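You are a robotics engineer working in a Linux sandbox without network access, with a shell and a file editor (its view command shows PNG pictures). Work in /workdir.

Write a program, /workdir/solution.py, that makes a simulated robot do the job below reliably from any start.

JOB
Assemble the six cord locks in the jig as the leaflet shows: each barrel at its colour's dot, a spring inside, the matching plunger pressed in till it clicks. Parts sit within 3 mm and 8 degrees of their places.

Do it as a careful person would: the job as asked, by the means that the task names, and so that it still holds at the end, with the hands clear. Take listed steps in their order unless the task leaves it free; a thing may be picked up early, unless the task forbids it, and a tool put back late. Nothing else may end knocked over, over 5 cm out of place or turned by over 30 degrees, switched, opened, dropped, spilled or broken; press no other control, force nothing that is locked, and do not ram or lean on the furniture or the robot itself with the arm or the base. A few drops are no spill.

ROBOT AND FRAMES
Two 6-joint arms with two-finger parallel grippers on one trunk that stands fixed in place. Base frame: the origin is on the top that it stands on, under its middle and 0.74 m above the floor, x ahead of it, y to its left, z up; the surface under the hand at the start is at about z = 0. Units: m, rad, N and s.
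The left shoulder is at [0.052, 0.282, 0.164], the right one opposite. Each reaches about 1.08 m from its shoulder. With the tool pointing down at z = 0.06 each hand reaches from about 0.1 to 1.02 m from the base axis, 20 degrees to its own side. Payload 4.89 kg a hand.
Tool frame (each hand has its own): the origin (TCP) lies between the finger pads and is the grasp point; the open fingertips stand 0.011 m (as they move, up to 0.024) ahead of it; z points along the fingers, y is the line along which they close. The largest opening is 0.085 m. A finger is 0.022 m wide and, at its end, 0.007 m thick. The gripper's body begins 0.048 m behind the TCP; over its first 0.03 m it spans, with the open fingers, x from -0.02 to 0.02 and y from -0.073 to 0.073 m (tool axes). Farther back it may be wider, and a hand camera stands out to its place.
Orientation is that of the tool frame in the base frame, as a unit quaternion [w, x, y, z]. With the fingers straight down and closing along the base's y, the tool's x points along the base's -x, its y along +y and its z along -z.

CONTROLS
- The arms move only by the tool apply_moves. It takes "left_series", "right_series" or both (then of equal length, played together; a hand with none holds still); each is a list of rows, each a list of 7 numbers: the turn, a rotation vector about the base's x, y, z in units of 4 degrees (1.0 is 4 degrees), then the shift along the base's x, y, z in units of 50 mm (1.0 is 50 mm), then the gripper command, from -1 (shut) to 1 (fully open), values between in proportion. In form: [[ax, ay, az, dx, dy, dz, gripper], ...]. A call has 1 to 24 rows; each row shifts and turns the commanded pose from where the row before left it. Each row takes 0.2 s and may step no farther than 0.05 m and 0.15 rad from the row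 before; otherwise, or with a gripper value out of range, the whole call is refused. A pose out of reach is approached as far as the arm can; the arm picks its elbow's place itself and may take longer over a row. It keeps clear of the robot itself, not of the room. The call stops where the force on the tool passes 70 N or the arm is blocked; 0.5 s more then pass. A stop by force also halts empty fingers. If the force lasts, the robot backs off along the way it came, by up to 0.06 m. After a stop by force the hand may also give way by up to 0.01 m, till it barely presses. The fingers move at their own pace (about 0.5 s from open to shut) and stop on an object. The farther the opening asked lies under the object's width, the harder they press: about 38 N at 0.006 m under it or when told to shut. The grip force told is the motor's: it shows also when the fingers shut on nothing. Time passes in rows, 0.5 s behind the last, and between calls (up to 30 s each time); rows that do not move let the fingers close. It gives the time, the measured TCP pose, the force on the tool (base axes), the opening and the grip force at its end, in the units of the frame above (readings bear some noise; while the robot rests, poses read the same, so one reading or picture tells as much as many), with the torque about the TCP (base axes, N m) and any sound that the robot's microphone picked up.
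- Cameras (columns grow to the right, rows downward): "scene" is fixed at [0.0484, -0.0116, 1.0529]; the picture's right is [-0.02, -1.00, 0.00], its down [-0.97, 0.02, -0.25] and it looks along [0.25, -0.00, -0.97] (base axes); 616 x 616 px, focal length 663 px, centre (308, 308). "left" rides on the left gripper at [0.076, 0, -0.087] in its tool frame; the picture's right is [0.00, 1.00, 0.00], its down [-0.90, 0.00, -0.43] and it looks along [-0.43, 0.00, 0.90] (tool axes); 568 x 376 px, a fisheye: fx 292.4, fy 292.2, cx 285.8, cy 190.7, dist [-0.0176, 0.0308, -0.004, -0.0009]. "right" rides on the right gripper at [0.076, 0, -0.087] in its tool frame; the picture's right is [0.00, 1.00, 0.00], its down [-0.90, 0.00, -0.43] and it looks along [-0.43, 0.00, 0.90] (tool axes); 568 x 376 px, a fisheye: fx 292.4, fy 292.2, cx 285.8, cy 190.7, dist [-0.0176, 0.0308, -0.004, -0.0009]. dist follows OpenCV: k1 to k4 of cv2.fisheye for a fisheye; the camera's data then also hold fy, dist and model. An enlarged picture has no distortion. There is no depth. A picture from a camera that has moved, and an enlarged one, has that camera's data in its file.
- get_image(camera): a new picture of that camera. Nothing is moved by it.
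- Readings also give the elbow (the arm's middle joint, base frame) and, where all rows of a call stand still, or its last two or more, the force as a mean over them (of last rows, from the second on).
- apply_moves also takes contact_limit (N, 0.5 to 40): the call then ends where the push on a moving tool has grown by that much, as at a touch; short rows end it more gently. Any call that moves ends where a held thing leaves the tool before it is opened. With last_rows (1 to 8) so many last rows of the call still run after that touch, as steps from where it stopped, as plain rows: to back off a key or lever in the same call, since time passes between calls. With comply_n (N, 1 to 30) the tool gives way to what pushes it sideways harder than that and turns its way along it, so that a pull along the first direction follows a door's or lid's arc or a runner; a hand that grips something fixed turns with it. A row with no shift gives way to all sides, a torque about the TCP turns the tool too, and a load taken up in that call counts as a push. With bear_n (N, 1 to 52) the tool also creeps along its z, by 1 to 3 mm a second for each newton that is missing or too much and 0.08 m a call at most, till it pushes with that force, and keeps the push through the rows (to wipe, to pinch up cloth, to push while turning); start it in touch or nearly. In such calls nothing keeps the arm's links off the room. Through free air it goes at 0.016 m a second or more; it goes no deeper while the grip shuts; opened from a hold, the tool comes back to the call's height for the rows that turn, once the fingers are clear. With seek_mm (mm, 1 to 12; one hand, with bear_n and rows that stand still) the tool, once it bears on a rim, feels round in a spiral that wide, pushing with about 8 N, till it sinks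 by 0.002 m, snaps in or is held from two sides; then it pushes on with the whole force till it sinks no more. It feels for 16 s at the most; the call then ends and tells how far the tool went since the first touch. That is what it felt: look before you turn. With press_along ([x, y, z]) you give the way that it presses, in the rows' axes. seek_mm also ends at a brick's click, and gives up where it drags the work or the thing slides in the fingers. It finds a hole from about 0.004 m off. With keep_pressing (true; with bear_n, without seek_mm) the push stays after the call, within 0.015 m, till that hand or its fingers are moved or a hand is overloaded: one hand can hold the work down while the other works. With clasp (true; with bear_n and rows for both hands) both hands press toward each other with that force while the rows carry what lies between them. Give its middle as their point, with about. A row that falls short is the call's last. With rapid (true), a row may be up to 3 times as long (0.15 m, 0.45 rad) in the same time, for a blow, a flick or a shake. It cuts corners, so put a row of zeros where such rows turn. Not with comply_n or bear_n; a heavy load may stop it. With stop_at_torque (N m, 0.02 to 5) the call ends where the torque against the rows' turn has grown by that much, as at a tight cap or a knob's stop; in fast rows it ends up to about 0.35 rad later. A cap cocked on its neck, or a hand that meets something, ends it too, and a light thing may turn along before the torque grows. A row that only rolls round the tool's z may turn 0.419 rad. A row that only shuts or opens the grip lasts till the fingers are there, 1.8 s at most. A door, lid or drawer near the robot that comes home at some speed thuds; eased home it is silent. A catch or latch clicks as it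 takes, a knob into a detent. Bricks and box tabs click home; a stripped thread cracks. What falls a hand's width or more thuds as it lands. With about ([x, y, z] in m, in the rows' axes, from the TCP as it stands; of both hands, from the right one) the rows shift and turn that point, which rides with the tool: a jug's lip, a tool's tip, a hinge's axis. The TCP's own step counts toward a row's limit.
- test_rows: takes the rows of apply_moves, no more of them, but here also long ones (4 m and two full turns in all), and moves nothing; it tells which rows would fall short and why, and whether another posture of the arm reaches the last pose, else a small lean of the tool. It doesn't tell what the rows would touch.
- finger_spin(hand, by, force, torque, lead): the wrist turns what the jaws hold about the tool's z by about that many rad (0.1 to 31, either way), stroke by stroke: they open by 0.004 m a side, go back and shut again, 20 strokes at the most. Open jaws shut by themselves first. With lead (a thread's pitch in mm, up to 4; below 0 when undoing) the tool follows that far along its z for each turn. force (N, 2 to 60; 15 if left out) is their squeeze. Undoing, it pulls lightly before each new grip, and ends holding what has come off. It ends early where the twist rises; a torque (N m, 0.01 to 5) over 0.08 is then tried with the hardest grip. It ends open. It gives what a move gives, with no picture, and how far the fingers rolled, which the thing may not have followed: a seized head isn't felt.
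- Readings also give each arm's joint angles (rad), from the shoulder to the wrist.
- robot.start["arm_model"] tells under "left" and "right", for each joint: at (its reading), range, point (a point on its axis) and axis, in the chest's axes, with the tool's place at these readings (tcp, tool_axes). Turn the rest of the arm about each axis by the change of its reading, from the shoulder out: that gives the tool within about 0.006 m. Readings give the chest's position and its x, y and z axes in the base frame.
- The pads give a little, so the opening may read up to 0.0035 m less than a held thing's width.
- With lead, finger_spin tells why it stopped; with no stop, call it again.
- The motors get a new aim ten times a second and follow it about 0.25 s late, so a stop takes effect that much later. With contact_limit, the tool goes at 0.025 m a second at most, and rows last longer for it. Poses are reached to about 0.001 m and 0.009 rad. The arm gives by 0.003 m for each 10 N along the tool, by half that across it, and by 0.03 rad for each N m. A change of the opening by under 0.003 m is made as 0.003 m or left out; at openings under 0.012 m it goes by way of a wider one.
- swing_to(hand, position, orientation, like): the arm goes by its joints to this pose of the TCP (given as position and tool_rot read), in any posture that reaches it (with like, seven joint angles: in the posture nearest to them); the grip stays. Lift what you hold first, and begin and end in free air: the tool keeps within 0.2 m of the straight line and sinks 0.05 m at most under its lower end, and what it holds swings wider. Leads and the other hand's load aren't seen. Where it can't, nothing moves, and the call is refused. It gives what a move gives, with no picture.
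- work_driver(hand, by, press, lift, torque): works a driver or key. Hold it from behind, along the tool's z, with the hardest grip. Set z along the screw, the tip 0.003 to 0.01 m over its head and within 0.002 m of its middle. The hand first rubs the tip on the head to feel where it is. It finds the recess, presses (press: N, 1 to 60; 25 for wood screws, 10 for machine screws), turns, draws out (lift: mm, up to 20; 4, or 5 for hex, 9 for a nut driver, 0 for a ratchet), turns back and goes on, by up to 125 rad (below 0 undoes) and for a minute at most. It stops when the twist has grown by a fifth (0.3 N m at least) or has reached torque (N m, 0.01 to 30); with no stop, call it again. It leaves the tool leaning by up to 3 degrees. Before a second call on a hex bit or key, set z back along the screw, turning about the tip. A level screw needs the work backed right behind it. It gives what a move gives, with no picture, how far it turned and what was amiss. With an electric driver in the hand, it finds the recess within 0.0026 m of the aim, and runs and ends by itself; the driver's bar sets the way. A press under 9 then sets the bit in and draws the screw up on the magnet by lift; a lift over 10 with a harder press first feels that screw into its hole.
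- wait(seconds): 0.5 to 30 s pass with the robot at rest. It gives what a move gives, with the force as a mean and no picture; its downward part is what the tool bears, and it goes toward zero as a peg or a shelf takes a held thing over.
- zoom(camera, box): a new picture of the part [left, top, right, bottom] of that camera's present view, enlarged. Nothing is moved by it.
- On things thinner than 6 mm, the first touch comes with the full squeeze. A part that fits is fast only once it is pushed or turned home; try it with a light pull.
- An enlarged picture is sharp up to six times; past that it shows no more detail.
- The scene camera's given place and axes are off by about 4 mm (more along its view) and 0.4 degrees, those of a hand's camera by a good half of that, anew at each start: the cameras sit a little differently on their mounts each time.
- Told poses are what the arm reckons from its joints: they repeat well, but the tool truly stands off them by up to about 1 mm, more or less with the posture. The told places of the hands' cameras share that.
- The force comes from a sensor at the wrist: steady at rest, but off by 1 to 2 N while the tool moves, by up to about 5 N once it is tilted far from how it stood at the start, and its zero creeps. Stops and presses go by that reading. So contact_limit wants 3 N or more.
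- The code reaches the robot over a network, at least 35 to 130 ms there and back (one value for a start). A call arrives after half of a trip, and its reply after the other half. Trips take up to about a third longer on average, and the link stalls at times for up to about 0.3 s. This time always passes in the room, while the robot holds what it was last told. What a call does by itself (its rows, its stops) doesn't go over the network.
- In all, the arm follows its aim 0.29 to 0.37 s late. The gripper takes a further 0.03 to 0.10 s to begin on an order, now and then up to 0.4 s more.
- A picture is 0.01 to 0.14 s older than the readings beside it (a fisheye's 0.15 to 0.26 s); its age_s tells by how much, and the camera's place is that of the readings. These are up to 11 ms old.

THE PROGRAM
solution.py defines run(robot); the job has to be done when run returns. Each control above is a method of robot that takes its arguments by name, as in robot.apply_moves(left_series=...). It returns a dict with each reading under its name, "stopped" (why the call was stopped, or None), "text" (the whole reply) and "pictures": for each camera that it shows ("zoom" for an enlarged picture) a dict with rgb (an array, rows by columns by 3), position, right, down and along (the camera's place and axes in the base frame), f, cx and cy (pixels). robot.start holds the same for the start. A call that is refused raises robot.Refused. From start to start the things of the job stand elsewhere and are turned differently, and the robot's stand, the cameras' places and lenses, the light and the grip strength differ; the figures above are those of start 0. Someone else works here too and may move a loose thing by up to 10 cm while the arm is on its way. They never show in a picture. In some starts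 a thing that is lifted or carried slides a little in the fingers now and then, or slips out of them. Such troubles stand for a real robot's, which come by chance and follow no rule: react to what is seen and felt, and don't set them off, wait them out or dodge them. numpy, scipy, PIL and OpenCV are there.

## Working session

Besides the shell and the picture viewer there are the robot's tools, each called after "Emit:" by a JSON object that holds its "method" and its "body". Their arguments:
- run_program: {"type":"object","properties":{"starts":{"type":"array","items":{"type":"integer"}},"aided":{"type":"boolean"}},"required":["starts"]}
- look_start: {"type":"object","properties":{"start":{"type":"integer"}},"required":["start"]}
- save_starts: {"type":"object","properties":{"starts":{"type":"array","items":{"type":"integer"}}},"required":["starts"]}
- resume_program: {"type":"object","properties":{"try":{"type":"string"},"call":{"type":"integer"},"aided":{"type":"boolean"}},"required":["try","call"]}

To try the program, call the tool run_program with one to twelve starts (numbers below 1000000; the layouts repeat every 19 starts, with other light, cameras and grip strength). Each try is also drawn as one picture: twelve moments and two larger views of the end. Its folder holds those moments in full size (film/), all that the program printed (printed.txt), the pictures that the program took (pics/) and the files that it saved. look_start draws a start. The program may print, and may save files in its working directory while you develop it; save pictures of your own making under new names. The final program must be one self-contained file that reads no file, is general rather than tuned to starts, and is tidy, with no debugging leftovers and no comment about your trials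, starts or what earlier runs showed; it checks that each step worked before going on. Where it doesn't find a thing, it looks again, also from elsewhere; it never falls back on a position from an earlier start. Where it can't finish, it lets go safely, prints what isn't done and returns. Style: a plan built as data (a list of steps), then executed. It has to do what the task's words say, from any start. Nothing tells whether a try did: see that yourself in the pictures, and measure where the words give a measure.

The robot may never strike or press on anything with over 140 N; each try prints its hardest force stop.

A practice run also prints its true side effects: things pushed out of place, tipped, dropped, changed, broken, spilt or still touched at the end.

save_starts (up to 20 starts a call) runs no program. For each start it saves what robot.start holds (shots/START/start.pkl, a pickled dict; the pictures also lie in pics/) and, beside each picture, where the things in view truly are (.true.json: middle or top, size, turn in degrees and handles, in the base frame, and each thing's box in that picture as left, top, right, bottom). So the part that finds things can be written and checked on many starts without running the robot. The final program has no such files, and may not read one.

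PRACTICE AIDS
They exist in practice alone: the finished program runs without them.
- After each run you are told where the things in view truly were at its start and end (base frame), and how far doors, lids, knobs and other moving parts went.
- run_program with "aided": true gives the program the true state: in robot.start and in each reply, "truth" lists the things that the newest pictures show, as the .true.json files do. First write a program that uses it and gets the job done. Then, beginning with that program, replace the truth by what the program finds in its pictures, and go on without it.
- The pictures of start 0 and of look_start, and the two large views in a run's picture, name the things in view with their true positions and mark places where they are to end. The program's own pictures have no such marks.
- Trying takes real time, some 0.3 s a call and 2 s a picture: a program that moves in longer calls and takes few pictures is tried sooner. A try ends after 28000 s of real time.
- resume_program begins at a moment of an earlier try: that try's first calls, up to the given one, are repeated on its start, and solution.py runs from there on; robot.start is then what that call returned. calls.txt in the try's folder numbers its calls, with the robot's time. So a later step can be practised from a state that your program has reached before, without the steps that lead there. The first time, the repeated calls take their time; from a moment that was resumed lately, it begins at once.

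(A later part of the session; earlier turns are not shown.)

```bash
cd /workdir && cat src/i_plan.py
```

```text
# ---------------------------------------------------------------- planning routes and grasps

HOVER = 0.035
LEANS = np.array([0, 10, 20, 30, 35, 40, 45, 50, 55, 60]) * DEG
PAD_SPOTS = np.array(list(product([0, 2.5, -2.5, 5, -5, 7, -7, 8.5, -8.5], [0], [-2.5, -3.2, -4, -5.5, -7.5]))) * MM
PAD_FACE = Box(pose((0, 0, -PAD_LENGTH / 2)), np.array([PAD_HALF, 1, PAD_LENGTH / 2]), PAD_CORNER)


def crowding(room, least, ample):
    """The cost of having only this much room: none if it is ample, endless under the least."""
    return np.inf if room < least else 3 * (max(0.0, ample - room) / (ample - least)) ** 2


def hand_cost(name, busy, place):
    """The busy hand is preferred, but not for the far side of the table."""
    return 0.3 * (name != busy) + 2.5 * max(0, -SIDE[name] * place[1])


class Room:
    """The free space of one arm while the other is parked."""

    def __init__(self, table, name, but=None):
        self.name = name
        self.things = Crowd(table.obstacles(but))
        parked = park_pose(OTHER[name])
        self.other = arm_posture(OTHER[name], parked)[1] + [(parked[:3, 3] + 0.06 * Z, parked[:3, 3] + 0.1 * Z, 0.11)]
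        self.fixed = Crowd(MAST + ([table.leaflet] if table.leaflet else []))

    def for_fingers(self, T, gap, load=None):
        """The gap between the things on the table and the hand with its load."""
        balls = hand_balls(round(gap, 3))
        return self.things.clearance(carry_balls(T, balls if load is None else np.vstack([balls, load])), 0.01)

    def for_arm(self, T, gap):
        """The room that the arm has to spare, toward the robot, the leaflet, the table and its joints' ends."""
        posture = arm_posture(self.name, T)
        if posture is None or joint_margin(posture[0]) < 0.02:
            return -1.0
        joints, links = posture
        hand, arm = carry_balls(T, hand_balls(round(gap, 3))), link_balls(links[3:])
        both = np.vstack([hand, arm])
        return min(0.1 * joint_margin(joints), link_gap(hand, links[:5]) - 0.015, link_gap(link_balls(links[6:]), links[:3]) - 0.035,
                   link_gap(both, self.other) - 0.015, self.fixed.clearance(both) - 0.003, self.things.clearance(arm, 0.05) - 0.02)

    def arm_cost(self, T, gap):
        """The cost of coming down to this pose."""
        cost = crowding(self.for_arm(T, gap), 0.002, 0.02)
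        if cost == np.inf or self.for_arm(shifted(T, HOVER * Z), gap) < 0.002:
            return np.inf
        return cost + 0.05 * arm_posture(self.name, T)[0][5] ** 2

    def route(self, start, end, gap, load=None):
        """Poses from start to end that keep clear of everything, low and direct if that can be; or None."""
        tightest, legs = min(0.0, self.for_arm(start, gap)), {}

        def leg(a, b, margin):
            key = a.tobytes(), b.tobytes()
            if key not in legs:
                ways = sorted((line(a, b, laps) for laps in (0, 1, -1)), key=len)
                legs[key] = next((way + [b] for way in ways if all(self.for_arm(T, gap) >= tightest for T in way) and all(
                    self.for_fingers(T, gap, load) > margin
                    for p, q in zip([a] + way, way) for T in line(p, q, stride=STRIDE if margin < 0.005 else 0.014))), None)
            return legs[key]

        def raised(T, level, backward=False):
            way = T[:3, 2] if backward else Z
            return shifted(T, max(0, level - T[2, 3]) * way / way[2])

        ys = (start[1, 3] + end[1, 3]) / 2, 0.6 * start[1, 3], 0.6 * end[1, 3], 0
        detours = [[], [start[:2, 3]], [end[:2, 3]], *([place] for place in product((0.26, 0.18, 0.34), ys))]
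        for detour, level, *backward in product(detours, (0.085, 0.11, 0.15, 0.22, 0.32, 0.45), (False, True), (False, True)):
            stops = [start, raised(start, level, backward[0]),
                     *(pose((*place, level), T[:3, :3]) for place in detour for T in (start, end)),
                     raised(end, level, backward[1]), end]
            poses = []
            for k, (a, b) in enumerate(zip(stops, stops[1:])):
                more = [] if np.allclose(a, b) else leg(a, b, 0.002 if k in (0, len(stops) - 2) else 0.008)
                if more is None:
                    break
                poses += more
            else:
                return poses


def vantage(table, hand, point, slants, distances, yaw=None, unlike=()):
    """The name of a hand and a pose from which it sees the point, not from the sides in unlike."""
    rooms = {name: Room(table, name) for name in SIDE}
    yaw = split_yaw(hand.aim[:3, :3])[0] if yaw is None else yaw
    options = []
    for name, (i, slant), (j, distance), k in product(SIDE, enumerate(slants), enumerate(distances), range(-3, 5)):
        T = viewpoint(point, yaw + k * np.pi / 4, slant, distance)
        toward = unit(carry(T, CAMERA_MOUNT[:3, 3]) - point)
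        if all(toward @ unit(eye - point) < np.cos(40 * DEG) for eye in unlike):
            options.append((0.15 * i + 0.7 * j + 0.2 * abs(k) + hand_cost(name, hand.name, point), name, T, toward * distance))
    best = (np.inf, None, None)
    for cost, name, T, ray in sorted(options, key=lambda option: option[0]):
        if cost >= best[0]:
            break
        room = rooms[name]
        cost += crowding(room.for_arm(T, hand.gap), 0.002, 0.015) + np.where(room.for_fingers(T, hand.gap) < 0.01, np.inf, 0)
        if cost < best[0]:
            sight = balls_along(point + 0.018 * unit(ray), point + 0.8 * ray, 0, 0.008)
            free = min(room.things.clearance(sight), room.fixed.clearance(sight), link_gap(sight, room.other + arm_posture(name, T)[1][:5]))
            best = min(best, (cost + 3 * np.clip(1 - free / 0.004, 0, 1), name, T), key=lambda option: option[0])
    if best[1] is None:
        raise Trouble("no hand can get a look at it")
    return best[1:]


@dataclass
class Grasp:
    """A way to take a part, and the pose in which to let it go again."""
    cost: float = np.inf
    hand: str = None
    tool: np.ndarray = None
    held: np.ndarray = None
    width: float = 0.0
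    opening: float = 0.0
    goal: np.ndarray = None
    direct: bool = True


def lean_cost(axes):
    """Leaning costs; a tool that lies too flat or on its side will not do."""
    lean = np.arccos(np.clip(-axes[2, 2], -1, 1))
    return (lean / (45 * DEG)) ** 2 if lean < 62 * DEG and abs(axes[2, 1]) < 0.25 else np.inf


def stances(part):
    """The tool orientations from which the jaws can close on a part: cost, the part's pose, tool axes, width."""
    axis = part.pose[:3, 2]
    standing = abs(axis[2]) > 0.9
    count = 24 if standing and part.kind is SPRING else 4
    first = heading(part.pose[:3, 0] if standing else axis)
    for k, lean in product(range(count), np.r_[LEANS, -LEANS[1:]]):
        axes, own = tool_axes(first + 2 * np.pi * k / count, lean), part.pose
        endwise = abs(axes[:, 1] @ axis) > 0.7
        if part.kind is SPRING and not endwise:
            up = axis if axis @ axes[:, 2] < 0 else -axis
            across = unit(cross(axes[:, 1], up))
            own = pose(part.place, np.c_[across, cross(up, across), up])
        width = np.ptp(np.vstack(part.kind.solids) @ own[:3, :3].T @ axes[:, 1])
        yield lean_cost(axes) + 10 * width + endwise, own, axes, width


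def pad_holds(kind, own, axes, width):
    """The tool poses that put the part's handle between the pads, with their costs, the firmest first."""
    handle = carry(own, np.outer(np.linspace(*kind.handle, 12), Z))
    middle = handle.mean(0)
    covered = np.clip(-PAD_FACE.distance(((handle - middle) @ axes + PAD_SPOTS[:, None]).reshape(-1, 3)) / (3.5 * MM), 0, 1)
    covered = covered.reshape(len(PAD_SPOTS), -1).mean(1)
    costs = 4 * (1 - covered) ** 2 + 0.5 * (PAD_SPOTS[:, 0] / (8 * MM)) ** 2 - 20 * PAD_SPOTS[:, 2]
    return [(costs[k], pose(middle - axes @ (PAD_SPOTS[k] + tip(width) * Z), axes)) for k in np.argsort(costs) if covered[k] > 0.35]


def free_spots(table, near, but=None):
    """Places on the bare table with room all round, the handiest first."""
    grid = np.array(list(product(np.arange(0.13, 0.5, 0.02), np.arange(-0.36, 0.37, 0.02), [0.012])))
    room = Crowd(table.obstacles(but)[1:] + MAST).distances(grid).min(0)
    hubs = np.min([np.linalg.norm(grid - arm_base(name), axis=1) for name in SIDE], 0)
    cost = 0.5 * np.linalg.norm(grid - near, axis=1) - 6 * np.minimum(room, 0.05) - np.minimum(hubs, 0.3)
    spots = []
    for k in np.argsort(cost):
        if room[k] > 0.03 and all(apart(grid[k], spot) > 0.07 for spot in spots):
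            spots.append(grid[k] * [1, 1, 0])
    return spots


class Planner:
    """Finds the grasp that suits both where a part is and where it has to go."""

    def __init__(self, table, part, busy, failed):
        self.table, self.part, self.busy, self.failed = table, part, busy, failed
        self.rooms = {name: Room(table, name, part) for name in SIDE}
        self.fingers = self.rooms[busy].for_fingers

    def grasp(self, part, goals, drops):
        """The cheapest grasp that brings the part to one of the goals (cost, pose), or at most a drop above it."""
        options = []
        for cost, own, axes, width in stances(part):
            cost += 2 * sum(np.linalg.norm(rotvec(axes @ T[:3, :3].T)) < 25 * DEG and apart(T[:3, 3], part.place) < 0.04
                            for T in self.failed)
            ends = [(extra + lean_cost(goal[:3, :3] @ own[:3, :3].T @ axes) + 0.03 * (1 - axes[:, 1] @ goal[:3, :3] @ own[:3, :3].T @ axes[:, 1]), goal)
                    for extra, goal in goals]
            ends = [end for end in ends if end[0] < np.inf]
            if ends:
                options.append((cost + min(end[0] for end in ends), cost, own, axes, width, ends))
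        best = Grasp()
        for bound, cost, own, axes, width, ends in sorted(options, key=lambda option: option[0]):
            if bound + 0.9 >= best.cost:
                break
            holds = pad_holds(part.kind, own, axes, width)
            arms = []
            for name, room in self.rooms.items():
                at_part = room.arm_cost(holds[0][1], width) + hand_cost(name, self.busy, part.place)
                if at_part + bound < best.cost:
                    arms += [(at_part + extra + room.arm_cost(shifted(goal, drops[0] * Z) @ inverse(own) @ holds[0][1], width), name, goal)
                             for extra, goal in ends]
            arm_cost, name, goal = min(arms, key=lambda arm: arm[0], default=(np.inf, None, None))
            for hold_cost, tool in holds:
                so_far = cost + arm_cost + hold_cost
                if so_far + 0.25 >= best.cost:
                    break
                taking, opening = self.taking(tool, width)
                if so_far + taking < best.cost:
                    held = inverse(tool) @ own
                    leaving, drop = min((crowding(self.fingers(shifted(goal, drop * Z) @ inverse(held), width), 0.7 * MM, 2 * MM) / 3
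                                         + 200 * (drop - drops[0]), drop) for drop in drops)
                    end = shifted(goal, drop * Z)
                    if so_far + taking + leaving < best.cost and all(self.rooms[name].arm_cost(T, width) < np.inf for T in (tool, end @ inverse(held))):
                        best = Grasp(so_far + taking + leaving, name, tool, held, width, opening, end)
        return best

    def taking(self, tool, width):
        """The cost of the tightness round the fingers at this pose, and the opening to come down with."""
        options = [(np.inf, 0.0)]
        for extra, spare in ((0, 12 * MM), (0.3, 8 * MM), (1, 5 * MM)):
            gaps = (width, width + spare)
            if min(options)[0] > extra and all(self.fingers(tool, gap) > 0.7 * MM for gap in gaps):
                beside = min(self.fingers(shifted(tool, 2.5 * MM * Z), gap) for gap in gaps)
                options.append((extra + crowding(beside, 0.7 * MM, 3.5 * MM), width + spare))
        return min(options)

    def to_seat(self, part, seat):
        home = seat.frame(self.table.jig, part.kind)
        quarters = range(4) if part.kind is SPRING else (0, 2)
        goals = [(0.8 * (k % 2), home @ pose(axes=turn(Z * k * np.pi / 2))) for k in quarters]
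        return self.grasp(part, goals, part.kind.drops)

    def to_table(self, seat):
        """The grasp that lays the part down where, and so that, it is better to take."""
        kind, now = self.part.kind, self.part.pose[:3, :3]
        attitudes = [(0, now)] + [(1.5, axes) for axes in kind.rests[:2] if abs(axes[2, 2] - now[2, 2]) > 0.5]
        fallback = Grasp()
        for spot in free_spots(self.table, self.part.place, self.part)[:8]:
            goals = []
            for (extra, axes), yaw in product(attitudes, np.arange(8) * np.pi / 4):
                axes = turn(Z * (yaw - heading(axes[:, 0] if abs(axes[2, 2]) > 0.9 else axes[:, 2]))) @ axes
                laid = replace(self.part, pose=pose(spot + Z * kind.height(axes), axes), floor=0.0)
                goals.append((extra + min(self.to_seat(laid, seat).cost, 20), laid.pose))
            best = replace(self.grasp(self.part, goals, (0,)), direct=False)
            fallback = min(fallback, best, key=lambda grasp: grasp.cost)
            if best.cost < 8:
                break
        return fallback

    def plan(self, seat):
        direct = self.to_seat(self.part, seat)
        if direct.cost < 4:
            return direct
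        staged = self.to_table(seat)
        return direct if direct.cost < staged.cost + 1 else staged
```

```bash
cd /workdir && cat src/j_work.py dev_log.py off.py build.sh ed.py t6.py
```

```text
# ---------------------------------------------------------------- the hands at work

ATTEMPTS = 8
SQUEEZE = {BARREL: 4.5 * MM, SPRING: 3 * MM, PLUNGER: 6 * MM}
FEELS = np.array([(0, 0), (1.8, 0), (-1.8, 0), (0, 1.5), (0, -1.5), (3.5, 0), (-3.5, 0)]) * MM


class Bench:
    """Both hands and what they know of the table.  One works while the other is parked."""

    def __init__(self, robot):
        readings = dict(robot.start)
        self.hands = {name: Hand(robot, name, readings) for name in SIDE}
        self.hand = self.hands["right"]
        self.table = Table()
        self.load = self.grasp = None
        self.failed, self.empty = [], []
        self.given_up = Counter()

    # -- moving and looking

    def use(self, name):
        if name != self.hand.name:
            self.travel(park_pose(self.hand.name))
            self.hand = self.hands[name]

    def travel(self, T):
        load = None
        if self.load:
            load = np.c_[carry(self.grasp.held, Box(pose(), self.load.kind.half).corners()), np.full(8, 2 * MM)]
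        route = Room(self.table, self.hand.name).route(self.hand.aim, T, self.hand.gap, load)
        if route is None:
            raise Trouble("there is no free way for the arm")
        self.hand.follow(route)
        self.check_grip()
        if not self.hand.is_at(T):
            raise Trouble("the arm fell short")

    def lower(self, T, limit):
        """Comes down to the pose, or till something is felt; returns how far it stayed above."""
        self.hand.move(T, stride=5 * MM, contact_limit=limit)
        self.hand.rest()
        self.check_grip()
        return self.hand.pose[2, 3] - T[2, 3]

    def lift(self, height=HOVER):
        self.hand.move(shifted(self.hand.aim, height * Z))
        self.check_grip()

    def check_grip(self):
        if self.load and (self.hand.read("finger_force") < 4 or abs(self.hand.gap - self.grasp.width) > 3.5 * MM):
            self.load = None
            raise Trouble("it is not in the fingers")

    def look(self, points=None):
        view = self.hand.look(points)
        view.body = body_solids({name: hand.pose for name, hand in self.hands.items()})
        return view

    def look_at(self, points, slants, distances, **wishes):
        name, T = vantage(self.table, self.hand, np.mean(points, 0), np.array(slants) * DEG, distances, **wishes)
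        self.use(name)
        self.travel(T)
        return self.look(points)

    # -- finding things

    def get_ready(self):
        """Parks the hands, finds where their cameras sit, and finds the leaflet that stands in their way."""
        for hand in self.hands.values():
            hand.grip(FULL_GAP)
            hand.follow(line(hand.aim, shifted(hand.aim, 0.1 * Z)) + line(shifted(hand.aim, 0.1 * Z), park_pose(hand.name)))
        views = []
        for hand in self.hands.values():
            hand.mount, share = measure_mount(hand.look(carry(hand.pose, [[0, 0.06, 0.012], [0, -0.06, 0.012]])))
            DEBUG(f'mount {(hand.mount - CAMERA_MOUNT)[:3, 3] * 1000} {share:.2f}')
            views.append(hand.look())
        self.table.find_leaflet(views)
        if self.table.leaflet is None:
            raise Trouble("the leaflet is not to be seen")

    def tile(self, x, y, half, **how):
        return self.look_at(np.array([[x + dx, y + dy, 0] for dx, dy in product((-half, half), repeat=2)]), **how)

    def survey(self):
        """Looks over the whole table and notes afresh what lies where."""
        views = []
        for k, y in enumerate((-0.46, -0.23, 0.0, 0.21, 0.42)[::-SIDE[self.hand.name]]):
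            for x, slant in ((0.15, -15), (0.43, 12))[::1 if k % 2 else -1]:
                views.append(self.tile(x, y, 0.15, slants=[slant], distances=[0.47, 0.55], yaw=0))
        if not self.table.seats:
            self.table.find_jig(views)
            if not self.table.seats:
                raise Trouble("the jig is not to be seen")
            rough = self.table.jig
            view = self.look_at(carry(rough, 1.15 * DOTS), [0, 12], [0.26, 0.33], yaw=heading(rough[:3, 0]))
            self.table.jig, share = fit(rough, [seat.dot(view, behind_fingers(view)) for seat in self.table.seats], [4 * MM, 4 * MM, 0, 0, 0, 0.03])
            DEBUG(f'jig {(self.table.jig - rough)[:3, 3] * 1000} {self.table.jig[:3, 3] * 1000} {heading(self.table.jig[:3, 0]) / DEG:.1f} {share:.2f}')
        self.table.find_racks(views)
        self.table.find_tray(views)
        self.table.parts = []
        for view in views:
            self.table.notice(view)

    def candidates(self):
        return [part for part in self.table.parts if sum(apart(part.place, place) < 0.01 for place in self.empty) < 2]

    def lacking(self):
        wanted = Counter((kind, seat.colour_of(kind)) for seat in self.table.seats for kind in KINDS if kind not in seat.holds)
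        return wanted - Counter((part.kind, part.colour) for part in self.candidates())

    def search(self, near):
        """Looks for the parts that are lacking, ever more closely and from other sides."""
        self.survey()
        for seat in self.table.seats:
            if (SPRING, "steel") in self.lacking() and seat.holds == [BARREL]:
                self.note(seat, SPRING)
        places = sorted(product(np.arange(0.06, 0.62, 0.17), np.arange(-0.51, 0.52, 0.17)), key=lambda place: apart(place, near))
        for slant, (x, y) in product((5, 25, -25), places):
            if not self.lacking() - self.given_up:
                return
            DEBUG(f'search {x:.2f} {y:.2f} for {[(k.name, c) for k, c in self.lacking()]}')
            with suppress(Trouble):
                self.table.notice(self.tile(x, y, 0.1, slants=[slant, 0], distances=[0.34, 0.45, 0.55], yaw=heading((x + 0.2, y - 0.01)) * (slant > 5)))
        self.given_up = self.lacking()

    def inspect(self, part):
        """Looks at a part from two sides and notes how it lies."""
        how = dict(slants=[25, -25, 12, 35], distances=[0.21, 0.27, 0.35])
        first = self.look_at(around(part.place, 0.018), **how)
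        second = self.look_at(around(part.place, 0.018), unlike=[first.eye], **how)
        found = identify(self.table, part, [first, second])
        DEBUG(f'inspect {part} -> {found} {found.place * 1000} axis {found.pose[:3, 2]} x {found.pose[:3, 0]} q {found.quality:.2f}')
        self.table.parts.remove(part)
        if found.quality < (0.4 if found.kind is SPRING else 0.6):
            self.empty.append(part.place)
            raise Trouble(f"the {part} is not where it seemed to be")
        self.table.parts.append(found)
        return found

    def choose(self, kind, seat):
        """The surest part that suits the seat, with its pose well known."""
        while True:
            parts = [part for part in self.candidates() if part.colour == seat.colour_of(kind) and (part.kind is kind or not part.sure)]
            if not parts:
                self.given_up, self.empty = Counter(), []
                raise Trouble(f"no {seat.colour_of(kind)} {kind.name} is to be found")
            part = min(parts, key=lambda part: (part.kind is not kind, sum(apart(T[:3, 3], part.place) < 0.04 for T in self.failed),
                                                not part.sure, -part.quality))
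            part = part if part.sure else self.inspect(part)
            if part.kind is kind:
                return part

    def note(self, seat, kind):
        """Looks into a seat; notes and returns whether a part of this kind sits in it."""
        view = self.look_at(around(seat.frame(self.table.jig, BARREL)[:3, 3] + 0.01 * Z, 0.012), [0], [0.18, 0.24, 0.32])
        if seat_content(self.table, seat, view) is kind:
            seat.holds.append(kind)
        return kind in seat.holds

    # -- handling parts

    def pick(self, part, grasp):
        self.failed.append(grasp.tool)
        self.use(grasp.hand)
        self.hand.grip(grasp.opening)
        self.travel(shifted(grasp.tool, HOVER * Z))
        seen = refit(self.table, part, self.look(around(part.place, 0.018)))
        DEBUG(f'refit {(seen.place - part.place) * 1000} {rotvec(seen.pose[:3, :3] @ part.pose[:3, :3].T)[2] / DEG:.0f} q {seen.quality:.2f}')
        self.table.parts.remove(part)
        if seen.quality < 0.6:
            self.empty.append(part.place)
            raise Trouble(f"the {part} is no longer there")
        tool = seen.pose @ inverse(part.pose) @ grasp.tool
        self.hand.move(shifted(tool, 0.6 * HOVER * Z))
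        short = self.lower(tool, 5)
        if short > 1.5 * MM:
            self.table.parts.append(replace(seen, sure=False))
            self.lift()
            raise Trouble(f"the fingers met something {short / MM:.0f} mm too early")
        self.hand.grip(grasp.width - SQUEEZE[part.kind])
        self.hand.rest()
        slip = (inverse(self.hand.pose) @ tool)[:3, 3] * [1, 0, 1]
        self.load, self.grasp = seen, replace(grasp, held=shifted(grasp.held, slip))
        DEBUG(f'grip gap {self.hand.gap * 1000:.1f} of {grasp.width * 1000:.1f} F {self.hand.read("finger_force")} off {slip * 1000}')
        self.check_grip()
        self.lift()
        self.failed.pop()

    def let_go(self):
        self.load = None
        self.hand.grip(self.grasp.width + 8 * MM)
        self.lift()

    def lay_down(self):
        """Lays the load on the table where the grasp has it go."""
        tool = self.grasp.goal @ inverse(self.grasp.held)
        self.travel(shifted(tool, HOVER * Z))
        self.lower(shifted(tool, -0.5 * MM * Z), 3)
        part = replace(self.load, pose=self.grasp.goal, floor=0.0, sure=False)
        self.let_go()
        self.table.parts.append(part)

    def insert(self, seat):
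        """Sets the load into the seat, feeling round for the mouth if it meets the rim."""
        kind, goal = self.load.kind, self.grasp.goal
        to_mouth = kind.mouth - (goal[2, 3] - kind.half[2])
        for _ in range(3):
            self.travel(shifted(goal @ inverse(self.grasp.held), HOVER * Z))
            load = replace(self.load, pose=self.hand.pose @ self.grasp.held, floor=0.0)
            view = self.look(np.vstack([around(load.place, 0.016), around(goal[:3, 3] * [1, 1, 0] + 0.02 * Z, 0.024)]))
            held, share = in_fingers(self.table, load, self.grasp.held, view)
            DEBUG(f'held {(held - self.grasp.held)[:3, 3] * 1000} {rotvec(held[:3, :3] @ self.grasp.held[:3, :3].T) / DEG} share {share:.2f}')
            if share > 0.5:
                self.grasp.held = held
            shift, share = seat_in_view(self.table, seat, view, replace(load, pose=view.tool @ self.grasp.held).solids())
            DEBUG(f'seat {shift * 1000} share {share:.2f}')
            tool = shifted(goal, shift) @ inverse(self.grasp.held)
            along = unit((goal[:3, 3] - view.eye) * [1, 1, 0])
            for ahead, aside in FEELS:
                aim = shifted(tool, ahead * along + aside * cross(Z, along))
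                self.hand.move(shifted(aim, (to_mouth + 5 * MM) * Z))
                beyond = 0 if kind is SPRING else MM
                short = self.lower(shifted(aim, -beyond * Z), 4 if kind is SPRING else 5) - beyond
                DEBUG(f'feel {ahead * 1000} {aside * 1000} short {short * 1000:.1f} of {to_mouth * 1000:.1f}')
                if short < to_mouth - 5.5 * MM:
                    return self.let_go()
                self.lift(to_mouth + 5 * MM - short)
        raise Trouble("it does not go in")

    def recover(self):
        """Leaves the hand empty and in free air."""
        if self.load:
            with suppress(Trouble):
                self.put_aside()
        self.load = None
        if self.hand.aim[2, 3] < 0.07:
            self.hand.grip(max(self.hand.asked, self.hand.gap + 8 * MM))
            self.lift(0.075 - self.hand.aim[2, 3])

    def put_aside(self):
        room = Room(self.table, self.hand.name)
        carried = self.hand.aim @ self.grasp.held
        for spot, yaw in product(free_spots(self.table, carried[:3, 3]), (0, 45, -45, 90, -90, 180)):
            axes = turn(Z * yaw * DEG) @ carried[:3, :3]
            goal = pose(spot + Z * self.load.kind.height(axes), axes)
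            tool = goal @ inverse(self.grasp.held)
            if room.arm_cost(tool, self.hand.gap) < 2 and room.for_fingers(shifted(tool, 5 * MM * Z), self.hand.gap + 8 * MM) > 3 * MM:
                self.grasp.goal = goal
                return self.lay_down()

    # -- the steps of the plan

    def fit_part(self, kind, seat):
        """Brings a part of this kind into the seat; returns whether it sits there."""
        if self.lacking() - self.given_up:
            self.search(self.hand.aim[:3, 3])
        if kind in seat.holds:
            return True
        home = seat.frame(self.table.jig, kind)[:3, 3]
        part = next((self.inspect(part) for part in self.candidates() if apart(part.place, home) < 0.022), None) or self.choose(kind, seat)
        planner = Planner(self.table, part, self.hand.name, self.failed)
        grasp = planner.plan(seat) if (part.kind, part.colour) == (kind, seat.colour_of(kind)) else planner.to_table(seat)
        if grasp.cost == np.inf:
            self.failed.append(part.pose)
            part.sure = False
            raise Trouble(f"the {part} cannot be gripped where it lies")
        DEBUG(f'{part} for {seat} at {part.place * 1000} {grasp.hand} c{grasp.cost:.1f} {DESC(grasp.tool)}>{DESC(grasp.goal @ inverse(grasp.held))} {"" if grasp.direct else "STAGE"}')
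        self.pick(part, grasp)
        if not grasp.direct:
            self.lay_down()
            return False
        snaps = self.hand.snaps
        try:
            self.insert(seat)
        except Trouble:
            if self.load or apart(self.hand.pose[:3, 3], grasp.goal[:3, 3]) > 0.04:
                raise
            self.recover()
        seat.clicked = self.hand.snaps > snaps
        if not self.note(seat, kind):
            raise Trouble("it does not sit in its seat")
        return True

    def press(self, kind, seat):
        """Presses the plunger with the shut fingertips; returns whether it has clicked."""
        top = seat.frame(self.table.jig, kind)[:3, 3] + Z * (kind.half[2] + tip(0))
        yaw = split_yaw(self.hand.aim[:3, :3])[0]
        rooms = {name: Room(self.table, name) for name in SIDE}
        _, name, k = min((rooms[name].arm_cost(pose(top, tool_axes(k * np.pi / 2)), 0) + hand_cost(name, self.hand.name, top)
                          + 0.1 * abs(wrap(k * np.pi / 2 - yaw)), name, k) for name, k in product(SIDE, range(4)))
        tool = pose(top, tool_axes(k * np.pi / 2))
        self.use(name)
        self.travel(shifted(tool, 0.02 * Z))
        self.hand.grip(0.0)
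        snaps = self.hand.snaps
        short = self.lower(shifted(tool, -3 * MM * Z), 4) - 3 * MM
        for force in (20, 35, 50):
            if self.hand.snaps == snaps and not seat.clicked:
                self.hand.send([[0] * 6] * 8, bear_n=force)
                self.hand.aim = self.hand.pose
                DEBUG(f'press {seat.index} touch {short * 1000:.1f} force {force} {self.hand.read("force")} depth {(self.hand.pose[2, 3] - top[2]) * 1000:.1f} snaps {self.hand.snaps - snaps}')
        self.lift(0.025)
        seat.clicked |= self.hand.snaps > snaps
        if not seat.clicked:
            raise Trouble("it did not click")
        return True


def make_plan(seats):
    """The leaflet's steps: what to do, with which kind of part, at which seat, and what must be in it by then."""
    stages = [(Bench.fit_part, BARREL, []), (Bench.fit_part, SPRING, [BARREL]),
              (Bench.fit_part, PLUNGER, [BARREL, SPRING]), (Bench.press, PLUNGER, [BARREL, SPRING, PLUNGER])]
    return [(action, kind, seat, needs) for action, kind, needs in stages for seat in seats]


def attempt(bench, name, action):
    """Repeats an action till it says that it is done, or gives it up."""
    for _ in range(ATTEMPTS):
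        try:
            if action():
                return True
        except Trouble as trouble:
            print(f"{name}: {trouble}")
            bench.recover()
    return False


def run(robot):
    bench = Bench(robot)
    bench.get_ready()
    bench.survey()
    undone = []
    for action, kind, seat, needs in make_plan(bench.table.seats):
        name = f"{action.__name__.replace('_part', '')} the {kind.name} at {seat}"
        if not (all(need in seat.holds for need in needs) and attempt(bench, name, lambda: action(bench, kind, seat))):
            undone.append(name)
    bench.travel(park_pose(bench.hand.name))
    print("Not done: " + "; ".join(undone) if undone else "All six cord locks are assembled.")


import pickle,sys,time,traceback
np.set_printoptions(precision=1,suppress=True,linewidth=200)
VIEWS=[]; LOG=[]; STATE={}
def DEBUG(s):
    b=STATE.get('bench'); LOG.append(f"[{b.hand.readings['t']:.0f} v{len(VIEWS)-1} c{STATE.get('calls',0)}] {s}")
def DESC(T):
    y,t=split_yaw(T[:3,:3]); return f"{wrap(y)/DEG:.0f}/{t[1]/DEG:.0f}"
_print=print
def print(*a):
    _print(*a); DEBUG('!! '+' '.join(map(str,a)))
_init=Bench.__init__
class _Robot:
    def __init__(s,r): s.r=r; s.start=r.start; s.Refused=r.Refused
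    def __getattr__(s,n):
        def f(**k):
            STATE['calls']=STATE.get('calls',0)+1
            r=getattr(s.r,n)(**k); STATE['truth']=r.get('truth') if r.get('pictures') else STATE.get('truth')
            if r.get('heard') or (r.get('stopped') and 'as much as was asked' not in r['stopped']): DEBUG(f">> {n} heard={r.get('heard')} stopped={r.get('stopped')}")
            return r
        return f
def _new(self,robot): _init(self,_Robot(robot)); STATE['bench']=self
Bench.__init__=_new
def pack(tb):
    return dict(jig=tb.jig,tray=tb.tray,racks={k.name:(b.frame,b.half) for k,b in tb.racks.items()},leaflet=(tb.leaflet.frame,tb.leaflet.half) if tb.leaflet else None,
      parts=[(p.kind.name,p.colour,p.pose,p.floor,p.sure,p.quality) for p in tb.parts],seats=[(s.colour,[k.name for k in s.holds]) for s in tb.seats])
_look=Hand.look
def _logged(self,points=None):
    v=_look(self,points); b=STATE['bench']; f=sys._getframe(1); names=[]
    while f: names.append(f.f_code.co_name); f=f.f_back
    tag=[n for n in names if n not in('look','look_at','tile')][0]
    g=b.grasp
    VIEWS.append(dict(hand=self.name,picture={k:(x if k!='rgb' else cv2.imencode('.png',x)[1]) for k,x in v.picture.items()},tool=v.tool,mount=v.mount,gap=v.gap,focus=v.focus,tag=tag,t=self.readings['t'],table=pack(b.table),truth=STATE.get('truth'),
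       load=(b.load.kind.name,b.load.colour,g.held,g.goal) if b.load else None)); return v
Hand.look=_logged
_run=run
def run(robot):
    t0=time.time()
    try: _run(robot)
    except Exception: LOG.append(traceback.format_exc()); _print(traceback.format_exc()[-900:])
    LOG.append(f'real {time.time()-t0:.0f} cpu {time.process_time():.0f}')
    pickle.dump(VIEWS,open('views.pkl','wb')); open('log.txt','w').write('\n'.join(LOG)+'\n')
import os; os.environ['OMP_NUM_THREADS']='1'; os.environ['OPENBLAS_NUM_THREADS']='1'
import glob,pickle,json,time,sys
exec(compile(''.join(open(f).read() for f in sorted(glob.glob('/workdir/src/[a-z]_*.py'))),'lib.py','exec'))
open('/workdir/lib.py','w').write(''.join(open(f).read() for f in sorted(glob.glob('/workdir/src/[a-z]_*.py'))))
np.set_printoptions(precision=3,suppress=True,linewidth=160)
SURVEYS={int(d.split('start')[1])%19:d for d in sorted(glob.glob('/workdir/runs/008_*')+glob.glob('/workdir/runs/009_*')+glob.glob('/workdir/runs/010_*'))}
def load(d,mounts=None):
    out=[]
    for e in pickle.load(open(d+'/views.pkl','rb')):
        p=dict(e['picture']); p['rgb']=cv2.imdecode(p['rgb'],cv2.IMREAD_COLOR)
        v=View(p,e['tool'],mounts[e['hand']] if mounts else e['mount'],e['gap'],e.get('focus')); v.hand=e['hand']; v.t=e['t']; v.tag=e.get('tag'); v.body=body_solids({v.hand:v.tool,OTHER[v.hand]:park_pose(OTHER[v.hand])}); out.append(v)
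    return out
def remount(v,mount):
    w=View(v.picture,v.tool,mount,v.gap,v.focus); w.hand=v.hand; w.t=v.t; w.tag=v.tag; w.body=v.body; return w
def truth(i):
    seen={}
    for c in ['scene','left','right']:
        for t in json.load(open(f'/workdir/shots/{i}/pics/000_{c}.true.json'))['things']:
            seen[(t['name'],tuple(t['centre']))]=t
    return list(seen.values())
def show(ims,cols=4,size=None,out='/workdir/v/a.png'):
    ims=[np.dstack([i]*3) if i.ndim==2 else i for i in ims]
    ims=[np.clip(i,0,255).astype(np.uint8) for i in ims]
    if size: ims=[cv2.resize(i,None,fx=size/i.shape[1],fy=size/i.shape[1],interpolation=cv2.INTER_AREA if size<i.shape[1] else cv2.INTER_CUBIC) for i in ims]
    H=max(i.shape[0] for i in ims); W=max(i.shape[1] for i in ims)
    G=np.zeros(((len(ims)+cols-1)//cols*H,cols*W,3),np.uint8)
    for k,i in enumerate(ims): G[k//cols*H:k//cols*H+i.shape[0],k%cols*W:k%cols*W+i.shape[1]]=i
    cv2.imwrite(out,G[...,::-1])
def drawn(v,solids,im=None,col=(0,255,0)):
    im=v.rgb.copy() if im is None else im
    for s in solids:
        h=cv2.convexHull(np.clip(v.project(s),-2e4,2e4).astype(np.float32)); cv2.polylines(im,[np.round(h*8).astype(np.int32)],True,col,1,cv2.LINE_AA,3)
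    return im
def label(im,s,at=(4,14),col=(255,0,255)):
    cv2.putText(im,str(s),(int(at[0]),int(at[1])),0,0.45,col,1,cv2.LINE_AA); return im
def load_cal(d):
    V=load(d); M={}
    for v in V:
        if v.warp is None and v.picture['f']<520 and v.gap>0.08: M[v.hand]=measure_mount(v)[0]
    return [remount(v,M[v.hand]) for v in V]
def old_views(tag,run='runs/006_start15'):
    out=[]
    for e in pickle.load(open(run+'/log.pkl','rb')):
        if e['tag']==tag:
            p=e['pic']; h=e['cam']
            told=Rotation.from_matrix(np.c_[p["right"],p["down"],p["along"]]).as_matrix()
            off={'right':(-4.2,-2.0,4.4),'left':(0.8,1.8,1.3)}[h]; rot={'right':(0.0045,-0.001,0.0017),'left':(0,0,0)}[h]
            m=pose(CAMERA_MOUNT[:3,3]+np.array(off)*MM,CAMERA_MOUNT[:3,:3]@turn(rot))
            out.append(View(p,pose(e['read'][h+'_position'],told@CAMERA_MOUNT[:3,:3].T),m,e['read'][h+'_finger_gap']))
    return out
def ortho(v,T,z,ext,res=0.25*MM):
    xs=np.arange(ext[0],ext[1],res); ys=np.arange(ext[2],ext[3],res)
    P=carry(T,np.stack([*np.meshgrid(xs,ys,indexing='ij'),np.full((len(xs),len(ys)),z)],-1))
    return v.sample(v.rgb,v.project(P))
def surveyed(i):
    A=load_cal(SURVEYS[i]); V=[v for v in A if v.warp is None and v.picture['f']>700]
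    tb=Table(); tb.find_leaflet([v for v in A if v.warp is not None]); tb.find_jig(V); tb.find_racks(V); tb.find_tray(V)
    for v in V: tb.notice(v)
    return tb,A,V
def merged_truth(i):
    out=[]
    for t in truth(i):
        if not any(np.linalg.norm(np.subtract(t['centre'],o['centre']))<0.003 for o in out): out.append(t)
    return out
KINDS={k.name:k for k in (BARREL,SPRING,PLUNGER)}
def stored(i):
    d=pickle.load(open('/workdir/tables.pkl','rb'))[i]; tb=Table(); tb.jig=d['jig']; tb.tray=d['tray']
    tb.racks={KINDS[n]:Box(*v) for n,v in d['racks'].items()}; tb.leaflet=Box(*d['leaflet'])
    tb.seats=[Seat(k,c) for k,c in enumerate(['yellow','yellow','blue','blue','red','red'])]
    tb.parts=[Part(KINDS[k],c,T,f,s,q) for k,c,T,f,s,q in d['parts']]
    return tb
def plan_view(tb,res=1.6*MM):
    im=np.full((int(0.75/res),int(1.2/res),3),235,np.uint8)
    px=lambda p:np.round(np.c_[(0.6-p[:,1])/res,(0.68-p[:,0])/res]).astype(np.int32)
    def poly(p,c): cv2.fillConvexPoly(im,cv2.convexHull(px(p)),c)
    for b in [tb.leaflet]: poly(b.corners(),(255,255,255))
    for b in tb.racks.values(): poly(b.corners(),(200,160,110))
    for b in tb.tray_boxes()[:1]+tb.jig_boxes()[:2]: poly(b.corners(),(160,160,170))
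    for b in tb.rings(): poly(b.corners(),(60,60,60))
    for n in SIDE: cv2.circle(im,tuple(px(arm_base(n)[None])[0]),int(0.075/res),(120,170,220),-1)
    cv2.circle(im,tuple(px(np.zeros((1,3)))[0]),int(0.05/res),(70,70,70),-1)
    for p in tb.parts:
        for s in p.solids(): poly(s,{'red':(220,0,0),'blue':(0,0,220),'yellow':(220,190,0),'steel':(0,150,0)}[p.colour])
    return im
KINDS=(BARREL,SPRING,PLUNGER); KN={k.name:k for k in KINDS}
def DEBUG(s): print(s)
def unpack(d):
    tb=Table(); tb.jig=d['jig']; tb.tray=d['tray']
    tb.racks={KN[n]:Box(*v) for n,v in d['racks'].items()}; tb.leaflet=Box(*d['leaflet']) if d['leaflet'] else None
    tb.seats=[Seat(k,c,[KN[n] for n in h]) for k,(c,h) in enumerate(d.get('seats') or [(c,[]) for c in ['yellow','yellow','blue','blue','red','red']])] if tb.jig is not None else []
    tb.parts=[Part(KN[k],c,T,f,s,q) for k,c,T,f,s,q in d['parts']]
    return tb
def stored(i): return unpack(pickle.load(open('/workdir/tables.pkl','rb'))[i])
def loadrun(d):
    d=d if d.startswith('/') or d.startswith('runs') else sorted(glob.glob(f'/workdir/runs/*_start{d}'))[-1]
    V=load(d)
    for v,e in zip(V,pickle.load(open(d+'/views.pkl','rb'))): v.table=unpack(e['table']); v.truth=e['truth']; v.load=e['load']
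    return V
#!/bin/bash
# build.sh [extra files...]: solution.py = modules + extras
cat src/[a-z]_*.py "$@" > solution.py
cat src/[a-z]_*.py > lib.py
import re
def sub(f,a,b,n=1):
    s=open('/workdir/src/'+f).read(); assert s.count(a)>=1,(f,a); assert n!=1 or s.count(a)==1,('many',f,a); open('/workdir/src/'+f,'w').write(s.replace(a,b))
def put(f,name,new):
    """replace def name (function or method) by new text"""
    s=open('/workdir/src/'+f).read()
    m=re.search(r'^( *)def '+name+r'\(.*?(?=\n+(?:\1(?:def |@|class |[A-Z#])| {0,0}[^\s])|\n*\Z)',s,re.S|re.M); assert m,name
    open('/workdir/src/'+f,'w').write(s[:m.start()]+new.strip('\n')+s[m.end():])
exec(open('off.py').read())
V=loadrun(sys.argv[1]); idx=[int(a) for a in sys.argv[2:]]
show([label(V[k].rgb.copy(),f'{k} {V[k].tag}') for k in idx],4,380)
```

```bash
cd /workdir && head -c 7000 runs/015_start15/log.txt; echo ...; grep -c . runs/015_start15/log.txt; ls runs/015_start15; sed -n 50,66p runs/015_start15/calls.txt | cut -c1-250
```

```text
[7 v0 c4] mount [0.7 1.8 1.6] 0.88
[9 v2 c7] mount [-3.8 -2.2  4.6] 0.92
[50 v14 c42] jig [-1.3 -0.2  0. ] [321.2  69.5   0. ] 0.1 1.00
[50 v14 c42] yellow barrel for seat 1 (yellow) at [350.8 376.5  17.2] left c0.4 72/0>-90/-0 
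[58 v15 c46] refit [0.5 2.5 0. ] 8 q 0.99
[64 v15 c51] grip gap 14.7 of 14.9 F 20.4 off [-0.3  0.  -0.3]
[73 v16 c56] held [ 0.2  0.1 -0. ] [-0.   0.5  4.3] share 0.96
[73 v16 c56] seat [ 0.   0.5 -0. ] share 1.00
[77 v16 c59] feel 0.0 0.0 short 8.0 of 10.0
[81 v16 c63] feel 1.8000000000000003 0.0 short 8.2 of 10.0
[86 v16 c67] feel -1.8000000000000003 0.0 short 8.9 of 10.0
[90 v16 c71] feel 0.0 1.5 short 7.9 of 10.0
[94 v16 c75] feel 0.0 -1.5 short 6.9 of 10.0
[99 v16 c79] feel 3.5 0.0 short 9.7 of 10.0
[103 v16 c83] feel -3.5 0.0 short 10.0 of 10.0
[107 v17 c87] held [-0.  -0.1 -0.1] [-0.   0.3  1.1] share 0.98
[107 v17 c87] seat [ 0.   0.4 -0. ] share 1.00
[111 v17 c90] feel 0.0 0.0 short 0.1 of 10.0
[117 v18 c95] content 0 share 1.00 off 0.9 0 dark 0.15 ring -0.2
[117 v18 c95] yellow barrel for seat 2 (yellow) at [392.  327.8  17.2] left c0.5 90/0>-90/-0 
[128 v19 c100] refit [0.6 2.7 0. ] 7 q 0.97
[134 v19 c105] grip gap 14.7 of 14.9 F 20.5 off [-0.  -0.   0.1]
[144 v20 c110] held [0.1 0.1 0.1] [-0.   0.3  0.9] share 0.94
[144 v20 c110] seat [ 0.   0.3 -0. ] share 1.00
[148 v20 c113] feel 0.0 0.0 short -0.0 of 10.0
[153 v21 c118] content 1 share 1.00 off 0.5 1 dark 0.16 ring -0.2
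[153 v21 c118] blue barrel for seat 3 (blue) at [399.  418.1  17.2] left c0.5 -72/0>-90/-0 
[159 v22 c122] refit [ 0.6  0.9 -0. ] -2 q 1.00
[166 v22 c127] grip gap 14.7 of 14.9 F 20.4 off [1.2 0.  0.2]
[171 v23 c131] held [-0. -0. -0.] [ 0.   0.3 -0.2] share 1.00
[171 v23 c131] seat [ 0.2  0.2 -0. ] share 1.00
[175 v23 c134] feel 0.0 0.0 short 7.2 of 10.0
[179 v23 c138] feel 1.8000000000000003 0.0 short 7.7 of 10.0
[184 v23 c142] feel -1.8000000000000003 0.0 short 7.2 of 10.0
[188 v23 c146] feel 0.0 1.5 short 7.9 of 10.0
[193 v23 c150] feel 0.0 -1.5 short -0.1 of 10.0
[198 v24 c155] content 2 share 1.00 off 1.1 1 dark 0.12 ring -0.5
[198 v24 c155] blue barrel for seat 4 (blue) at [346.4 333.3  17.2] left c0.5 90/0>-90/-0 
[207 v25 c160] refit [ 1.2  0.9 -0. ] -1 q 1.00
[214 v25 c165] grip gap 14.7 of 14.9 F 20.2 off [-0.6 -0.   1.3]
[223 v25 c169] !! fit the barrel at seat 4 (blue): the arm fell short
[240 v27 c180] inspect blue barrel -> blue barrel [430.  101.   13.6] axis [-0. -0.  1.] x [-0.  1.  0.] q 0.92
[240 v27 c180] blue barrel for seat 4 (blue) at [430.  101.   13.6] left c0.6 90/0>-90/-0 
[245 v28 c184] refit [-0.   0.3  0. ] -1 q 0.95
[252 v28 c189] grip gap 14.7 of 14.9 F 20.6 off [ 0.1 -0.  -0.1]
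[261 v29 c194] held [-0.   0.1  0. ] [-0.   0.2 -0.1] share 0.91
[261 v29 c194] seat [ 0.3  0.2 -0. ] share 1.00
[265 v29 c197] feel 0.0 0.0 short 0.4 of 10.0
[270 v30 c202] content 3 share 0.79 off 1.3 2 dark 0.11 ring -0.5
[270 v30 c202] red barrel for seat 5 (red) at [353.9 421.8  17.2] left c0.5 72/0>-90/-0 
[278 v31 c206] refit [ 1.2  1.9 -0. ] -0 q 1.00
[285 v31 c211] grip gap 14.7 of 14.9 F 20.1 off [ 1.2  0.  -1. ]
[294 v32 c216] held [-0. -0.  0.] [ 0.  -0.1 -0.1] share 1.00
[294 v32 c216] seat [ 0.2  0.3 -0. ] share 1.00
[298 v32 c219] feel 0.0 0.0 short 8.6 of 10.0
[302 v32 c223] feel 1.8000000000000003 0.0 short 6.9 of 10.0
[307 v32 c227] feel -1.8000000000000003 0.0 short 8.5 of 10.0
[311 v32 c231] feel 0.0 1.5 short 7.1 of 10.0
[316 v32 c235] feel 0.0 -1.5 short 6.4 of 10.0
[320 v32 c239] feel 3.5 0.0 short 8.6 of 10.0
[325 v32 c243] feel -3.5 0.0 short 8.7 of 10.0
[329 v33 c247] held [ 0.1  0.1 -0. ] [-0.   0.6  0.4] share 0.97
[329 v33 c247] seat [ 0.4  0.2 -0. ] share 1.00
[333 v33 c250] feel 0.0 0.0 short 4.9 of 10.0
[337 v33 c254] feel 1.8000000000000003 0.0 short 0.5 of 10.0
[342 v34 c259] content 4 share 1.00 off 0.9 1 dark 0.11 ring -0.5
[342 v34 c259] red barrel for seat 6 (red) at [395.7 373.1  17.2] left c0.5 90/0>-90/-0 
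[351 v35 c264] refit [0.5 2.3 0. ] 4 q 0.97
[356 v35 c268] !! fit the barrel at seat 6 (red): the fingers met something 2 mm too early
[366 v37 c274] inspect red barrel -> red barrel [395.9 374.5  17.6] axis [0. 0. 1.] x [-0.1  1.  -0. ] q 0.91
[366 v37 c274] red barrel for seat 6 (red) at [395.9 374.5  17.6] left c0.5 -85/0>-90/-0 
[370 v38 c278] refit [-0.   0.1 -0. ] -2 q 0.97
[377 v38 c283] grip gap 14.7 of 14.9 F 20.3 off [0.3 0.  1.2]
[382 v39 c287] held [-0.1 -0.   0. ] [ 0.  -0.4 -0.1] share 1.00
[382 v39 c287] seat [ 0.3  0.1 -0. ] share 1.00
[385 v39 c290] feel 0.0 0.0 short 9.6 of 10.0
[390 v39 c294] feel 1.8000000000000003 0.0 short 7.6 of 10.0
[394 v39 c298] feel -1.8000000000000003 0.0 short 7.6 of 10.0
[399 v39 c302] feel 0.0 1.5 short 7.5 of 10.0
[403 v39 c306] feel 0.0 -1.5 short 7.7 of 10.0
[407 v39 c310] feel 3.5 0.0 short 9.5 of 10.0
[412 v39 c314] feel -3.5 0.0 short 7.8 of 10.0
[415 v40 c318] held [-1.1 -0.  -0.6] [ 0. -1. -0.] share 1.00
[415 v40 c318] seat [ 0.3  0.2 -0. ] share 1.00
[420 v40 c321] feel 0.0 0.0 short 0.3 of 10.0
[424 v41 c326] content 5 share 1.00 off 0.4 1 dark 0.12 ring -0.5
[424 v41 c326] steel spring for seat 1 (yellow) at [140.5  70.9   8. ] left c0.7 -90/0>-90/-0 
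[429 v42 c330] refit [-1.3  0.1 -0. ] -0 q 0.88
[436 v42 c335] grip gap 7.6 of 8.0 F 36.2 off [-0.4  0.  -0.1]
[440 v43 c339] held [-0.4  0.2 -0.3] [-0.  0.  0.] share 0.40
[440 v43 c339] seat [-0.1  0.8 -0. ] share 0.85
[444 v43 c342] feel 0.0 0.0 short -0.5 of 8.0
[449 v44 c347] content 0 share 1.00 off 0.8 1 dark 0.12 ring 5.4
[449 v44 c347] steel spring for seat 2 (yellow) at [295.6 134.7   8. ] left c0.8 -30/0>-90/-0 
[456 v45 c351] refit [-1.9  0.2 -0. ] 0 q 0.98
[463 v45 c356] grip gap 7.6 of 8.0 F 36.4 off [-0.1  0.  -0.3]
[468 v46 c360] held [-0.5  0.1 -0.5] [ 0.   0.7 -0. ] share 0.57
[468 v46 c360] seat [-0.1  0.4 -0. ] share 0.92
[472 v46 c363] feel 0.0 0.0 short 0.6 of 8.0
[476 v47 c368] content 1 share 1.00 off 0.3 1 dark 0.12 ring 6.0
[476 v47 c368] steel spring for seat 3 (blue) at [114.4  61.7   8. ] left c0.7 -90/0>-90/-0 
[482 v48 c372] refit [-1.2  0.3 -0. ] -0 q 0.87
[488 v48 c377] grip gap 7.1 of 8.0 F 34.7 off [ 0.3 -0.   0.4]
[493 v49 c381] held [0.1 0.1 0. ] [-0.   0.1 -0.1] share 0.33
[493 v49 c381] seat [ 0.   0.3 -0. ] share 0.78
[497 v49 c384] feel 0.0 0.0 short 0.5 of 8.0
[501 v50 c389] content 2 share 1.00 off 1.1 0 dark 0.10 ring 4.3
[501 v50 c389] steel spring for seat 4 (blue) at [153.8 173.7   8. ] left c0.9 -90/10>-90/10 
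[508 v51 c393] refit [ 1.2  1.  -0. ] -0 q 0.89
[514 v51 c398] grip gap 7.6 of 8.0 F 35.5 off [-0.8 -0.   0.2]
[519 v52 c402] held [0.2 0.3 0.2] [-0.  -0.8 -0.1] share 0.58
[519 v52 c402] seat [ 0.4  0.4 -0. ] share 0.76
[522 v52 c405] feel 0.0 0.0 short 0.8 of 8.0
[527 v53 c410] content 3 share 0.77 off 1.2 2 dark 0.11 ring 6.0
[527 v53 c410] steel spring for seat 5 (red) at [136.7   8.6   8. ] left c0.8 -135/0>-90/-0 
[533 v54 c414] refit [-0.8  0.5 -0. ] -0 q 0.84
[540 v54 c419] grip gap 7.1 of 8.0 F 36.1 off [-1.1  0.   0.2]
[545 v55 c423] held [-0.2 ...
1370
calls.txt
film
film.png
log.txt
printed.txt
solution.py
views.pkl
50 62.8 s apply_moves
51 63.9 s wait
52 64.9 s apply_moves
53 70.5 s apply_moves
54 71.8 s apply_moves
55 73.0 s wait
56 73.1 s zoom
57 74.1 s apply_moves
58 75.5 s apply_moves
59 76.6 s wait
60 77.5 s apply_moves
61 78.5 s apply_moves
62 80.0 s apply_moves
63 81.1 s wait
64 82.0 s apply_moves
65 82.9 s apply_moves
66 84.3 s apply_moves
```

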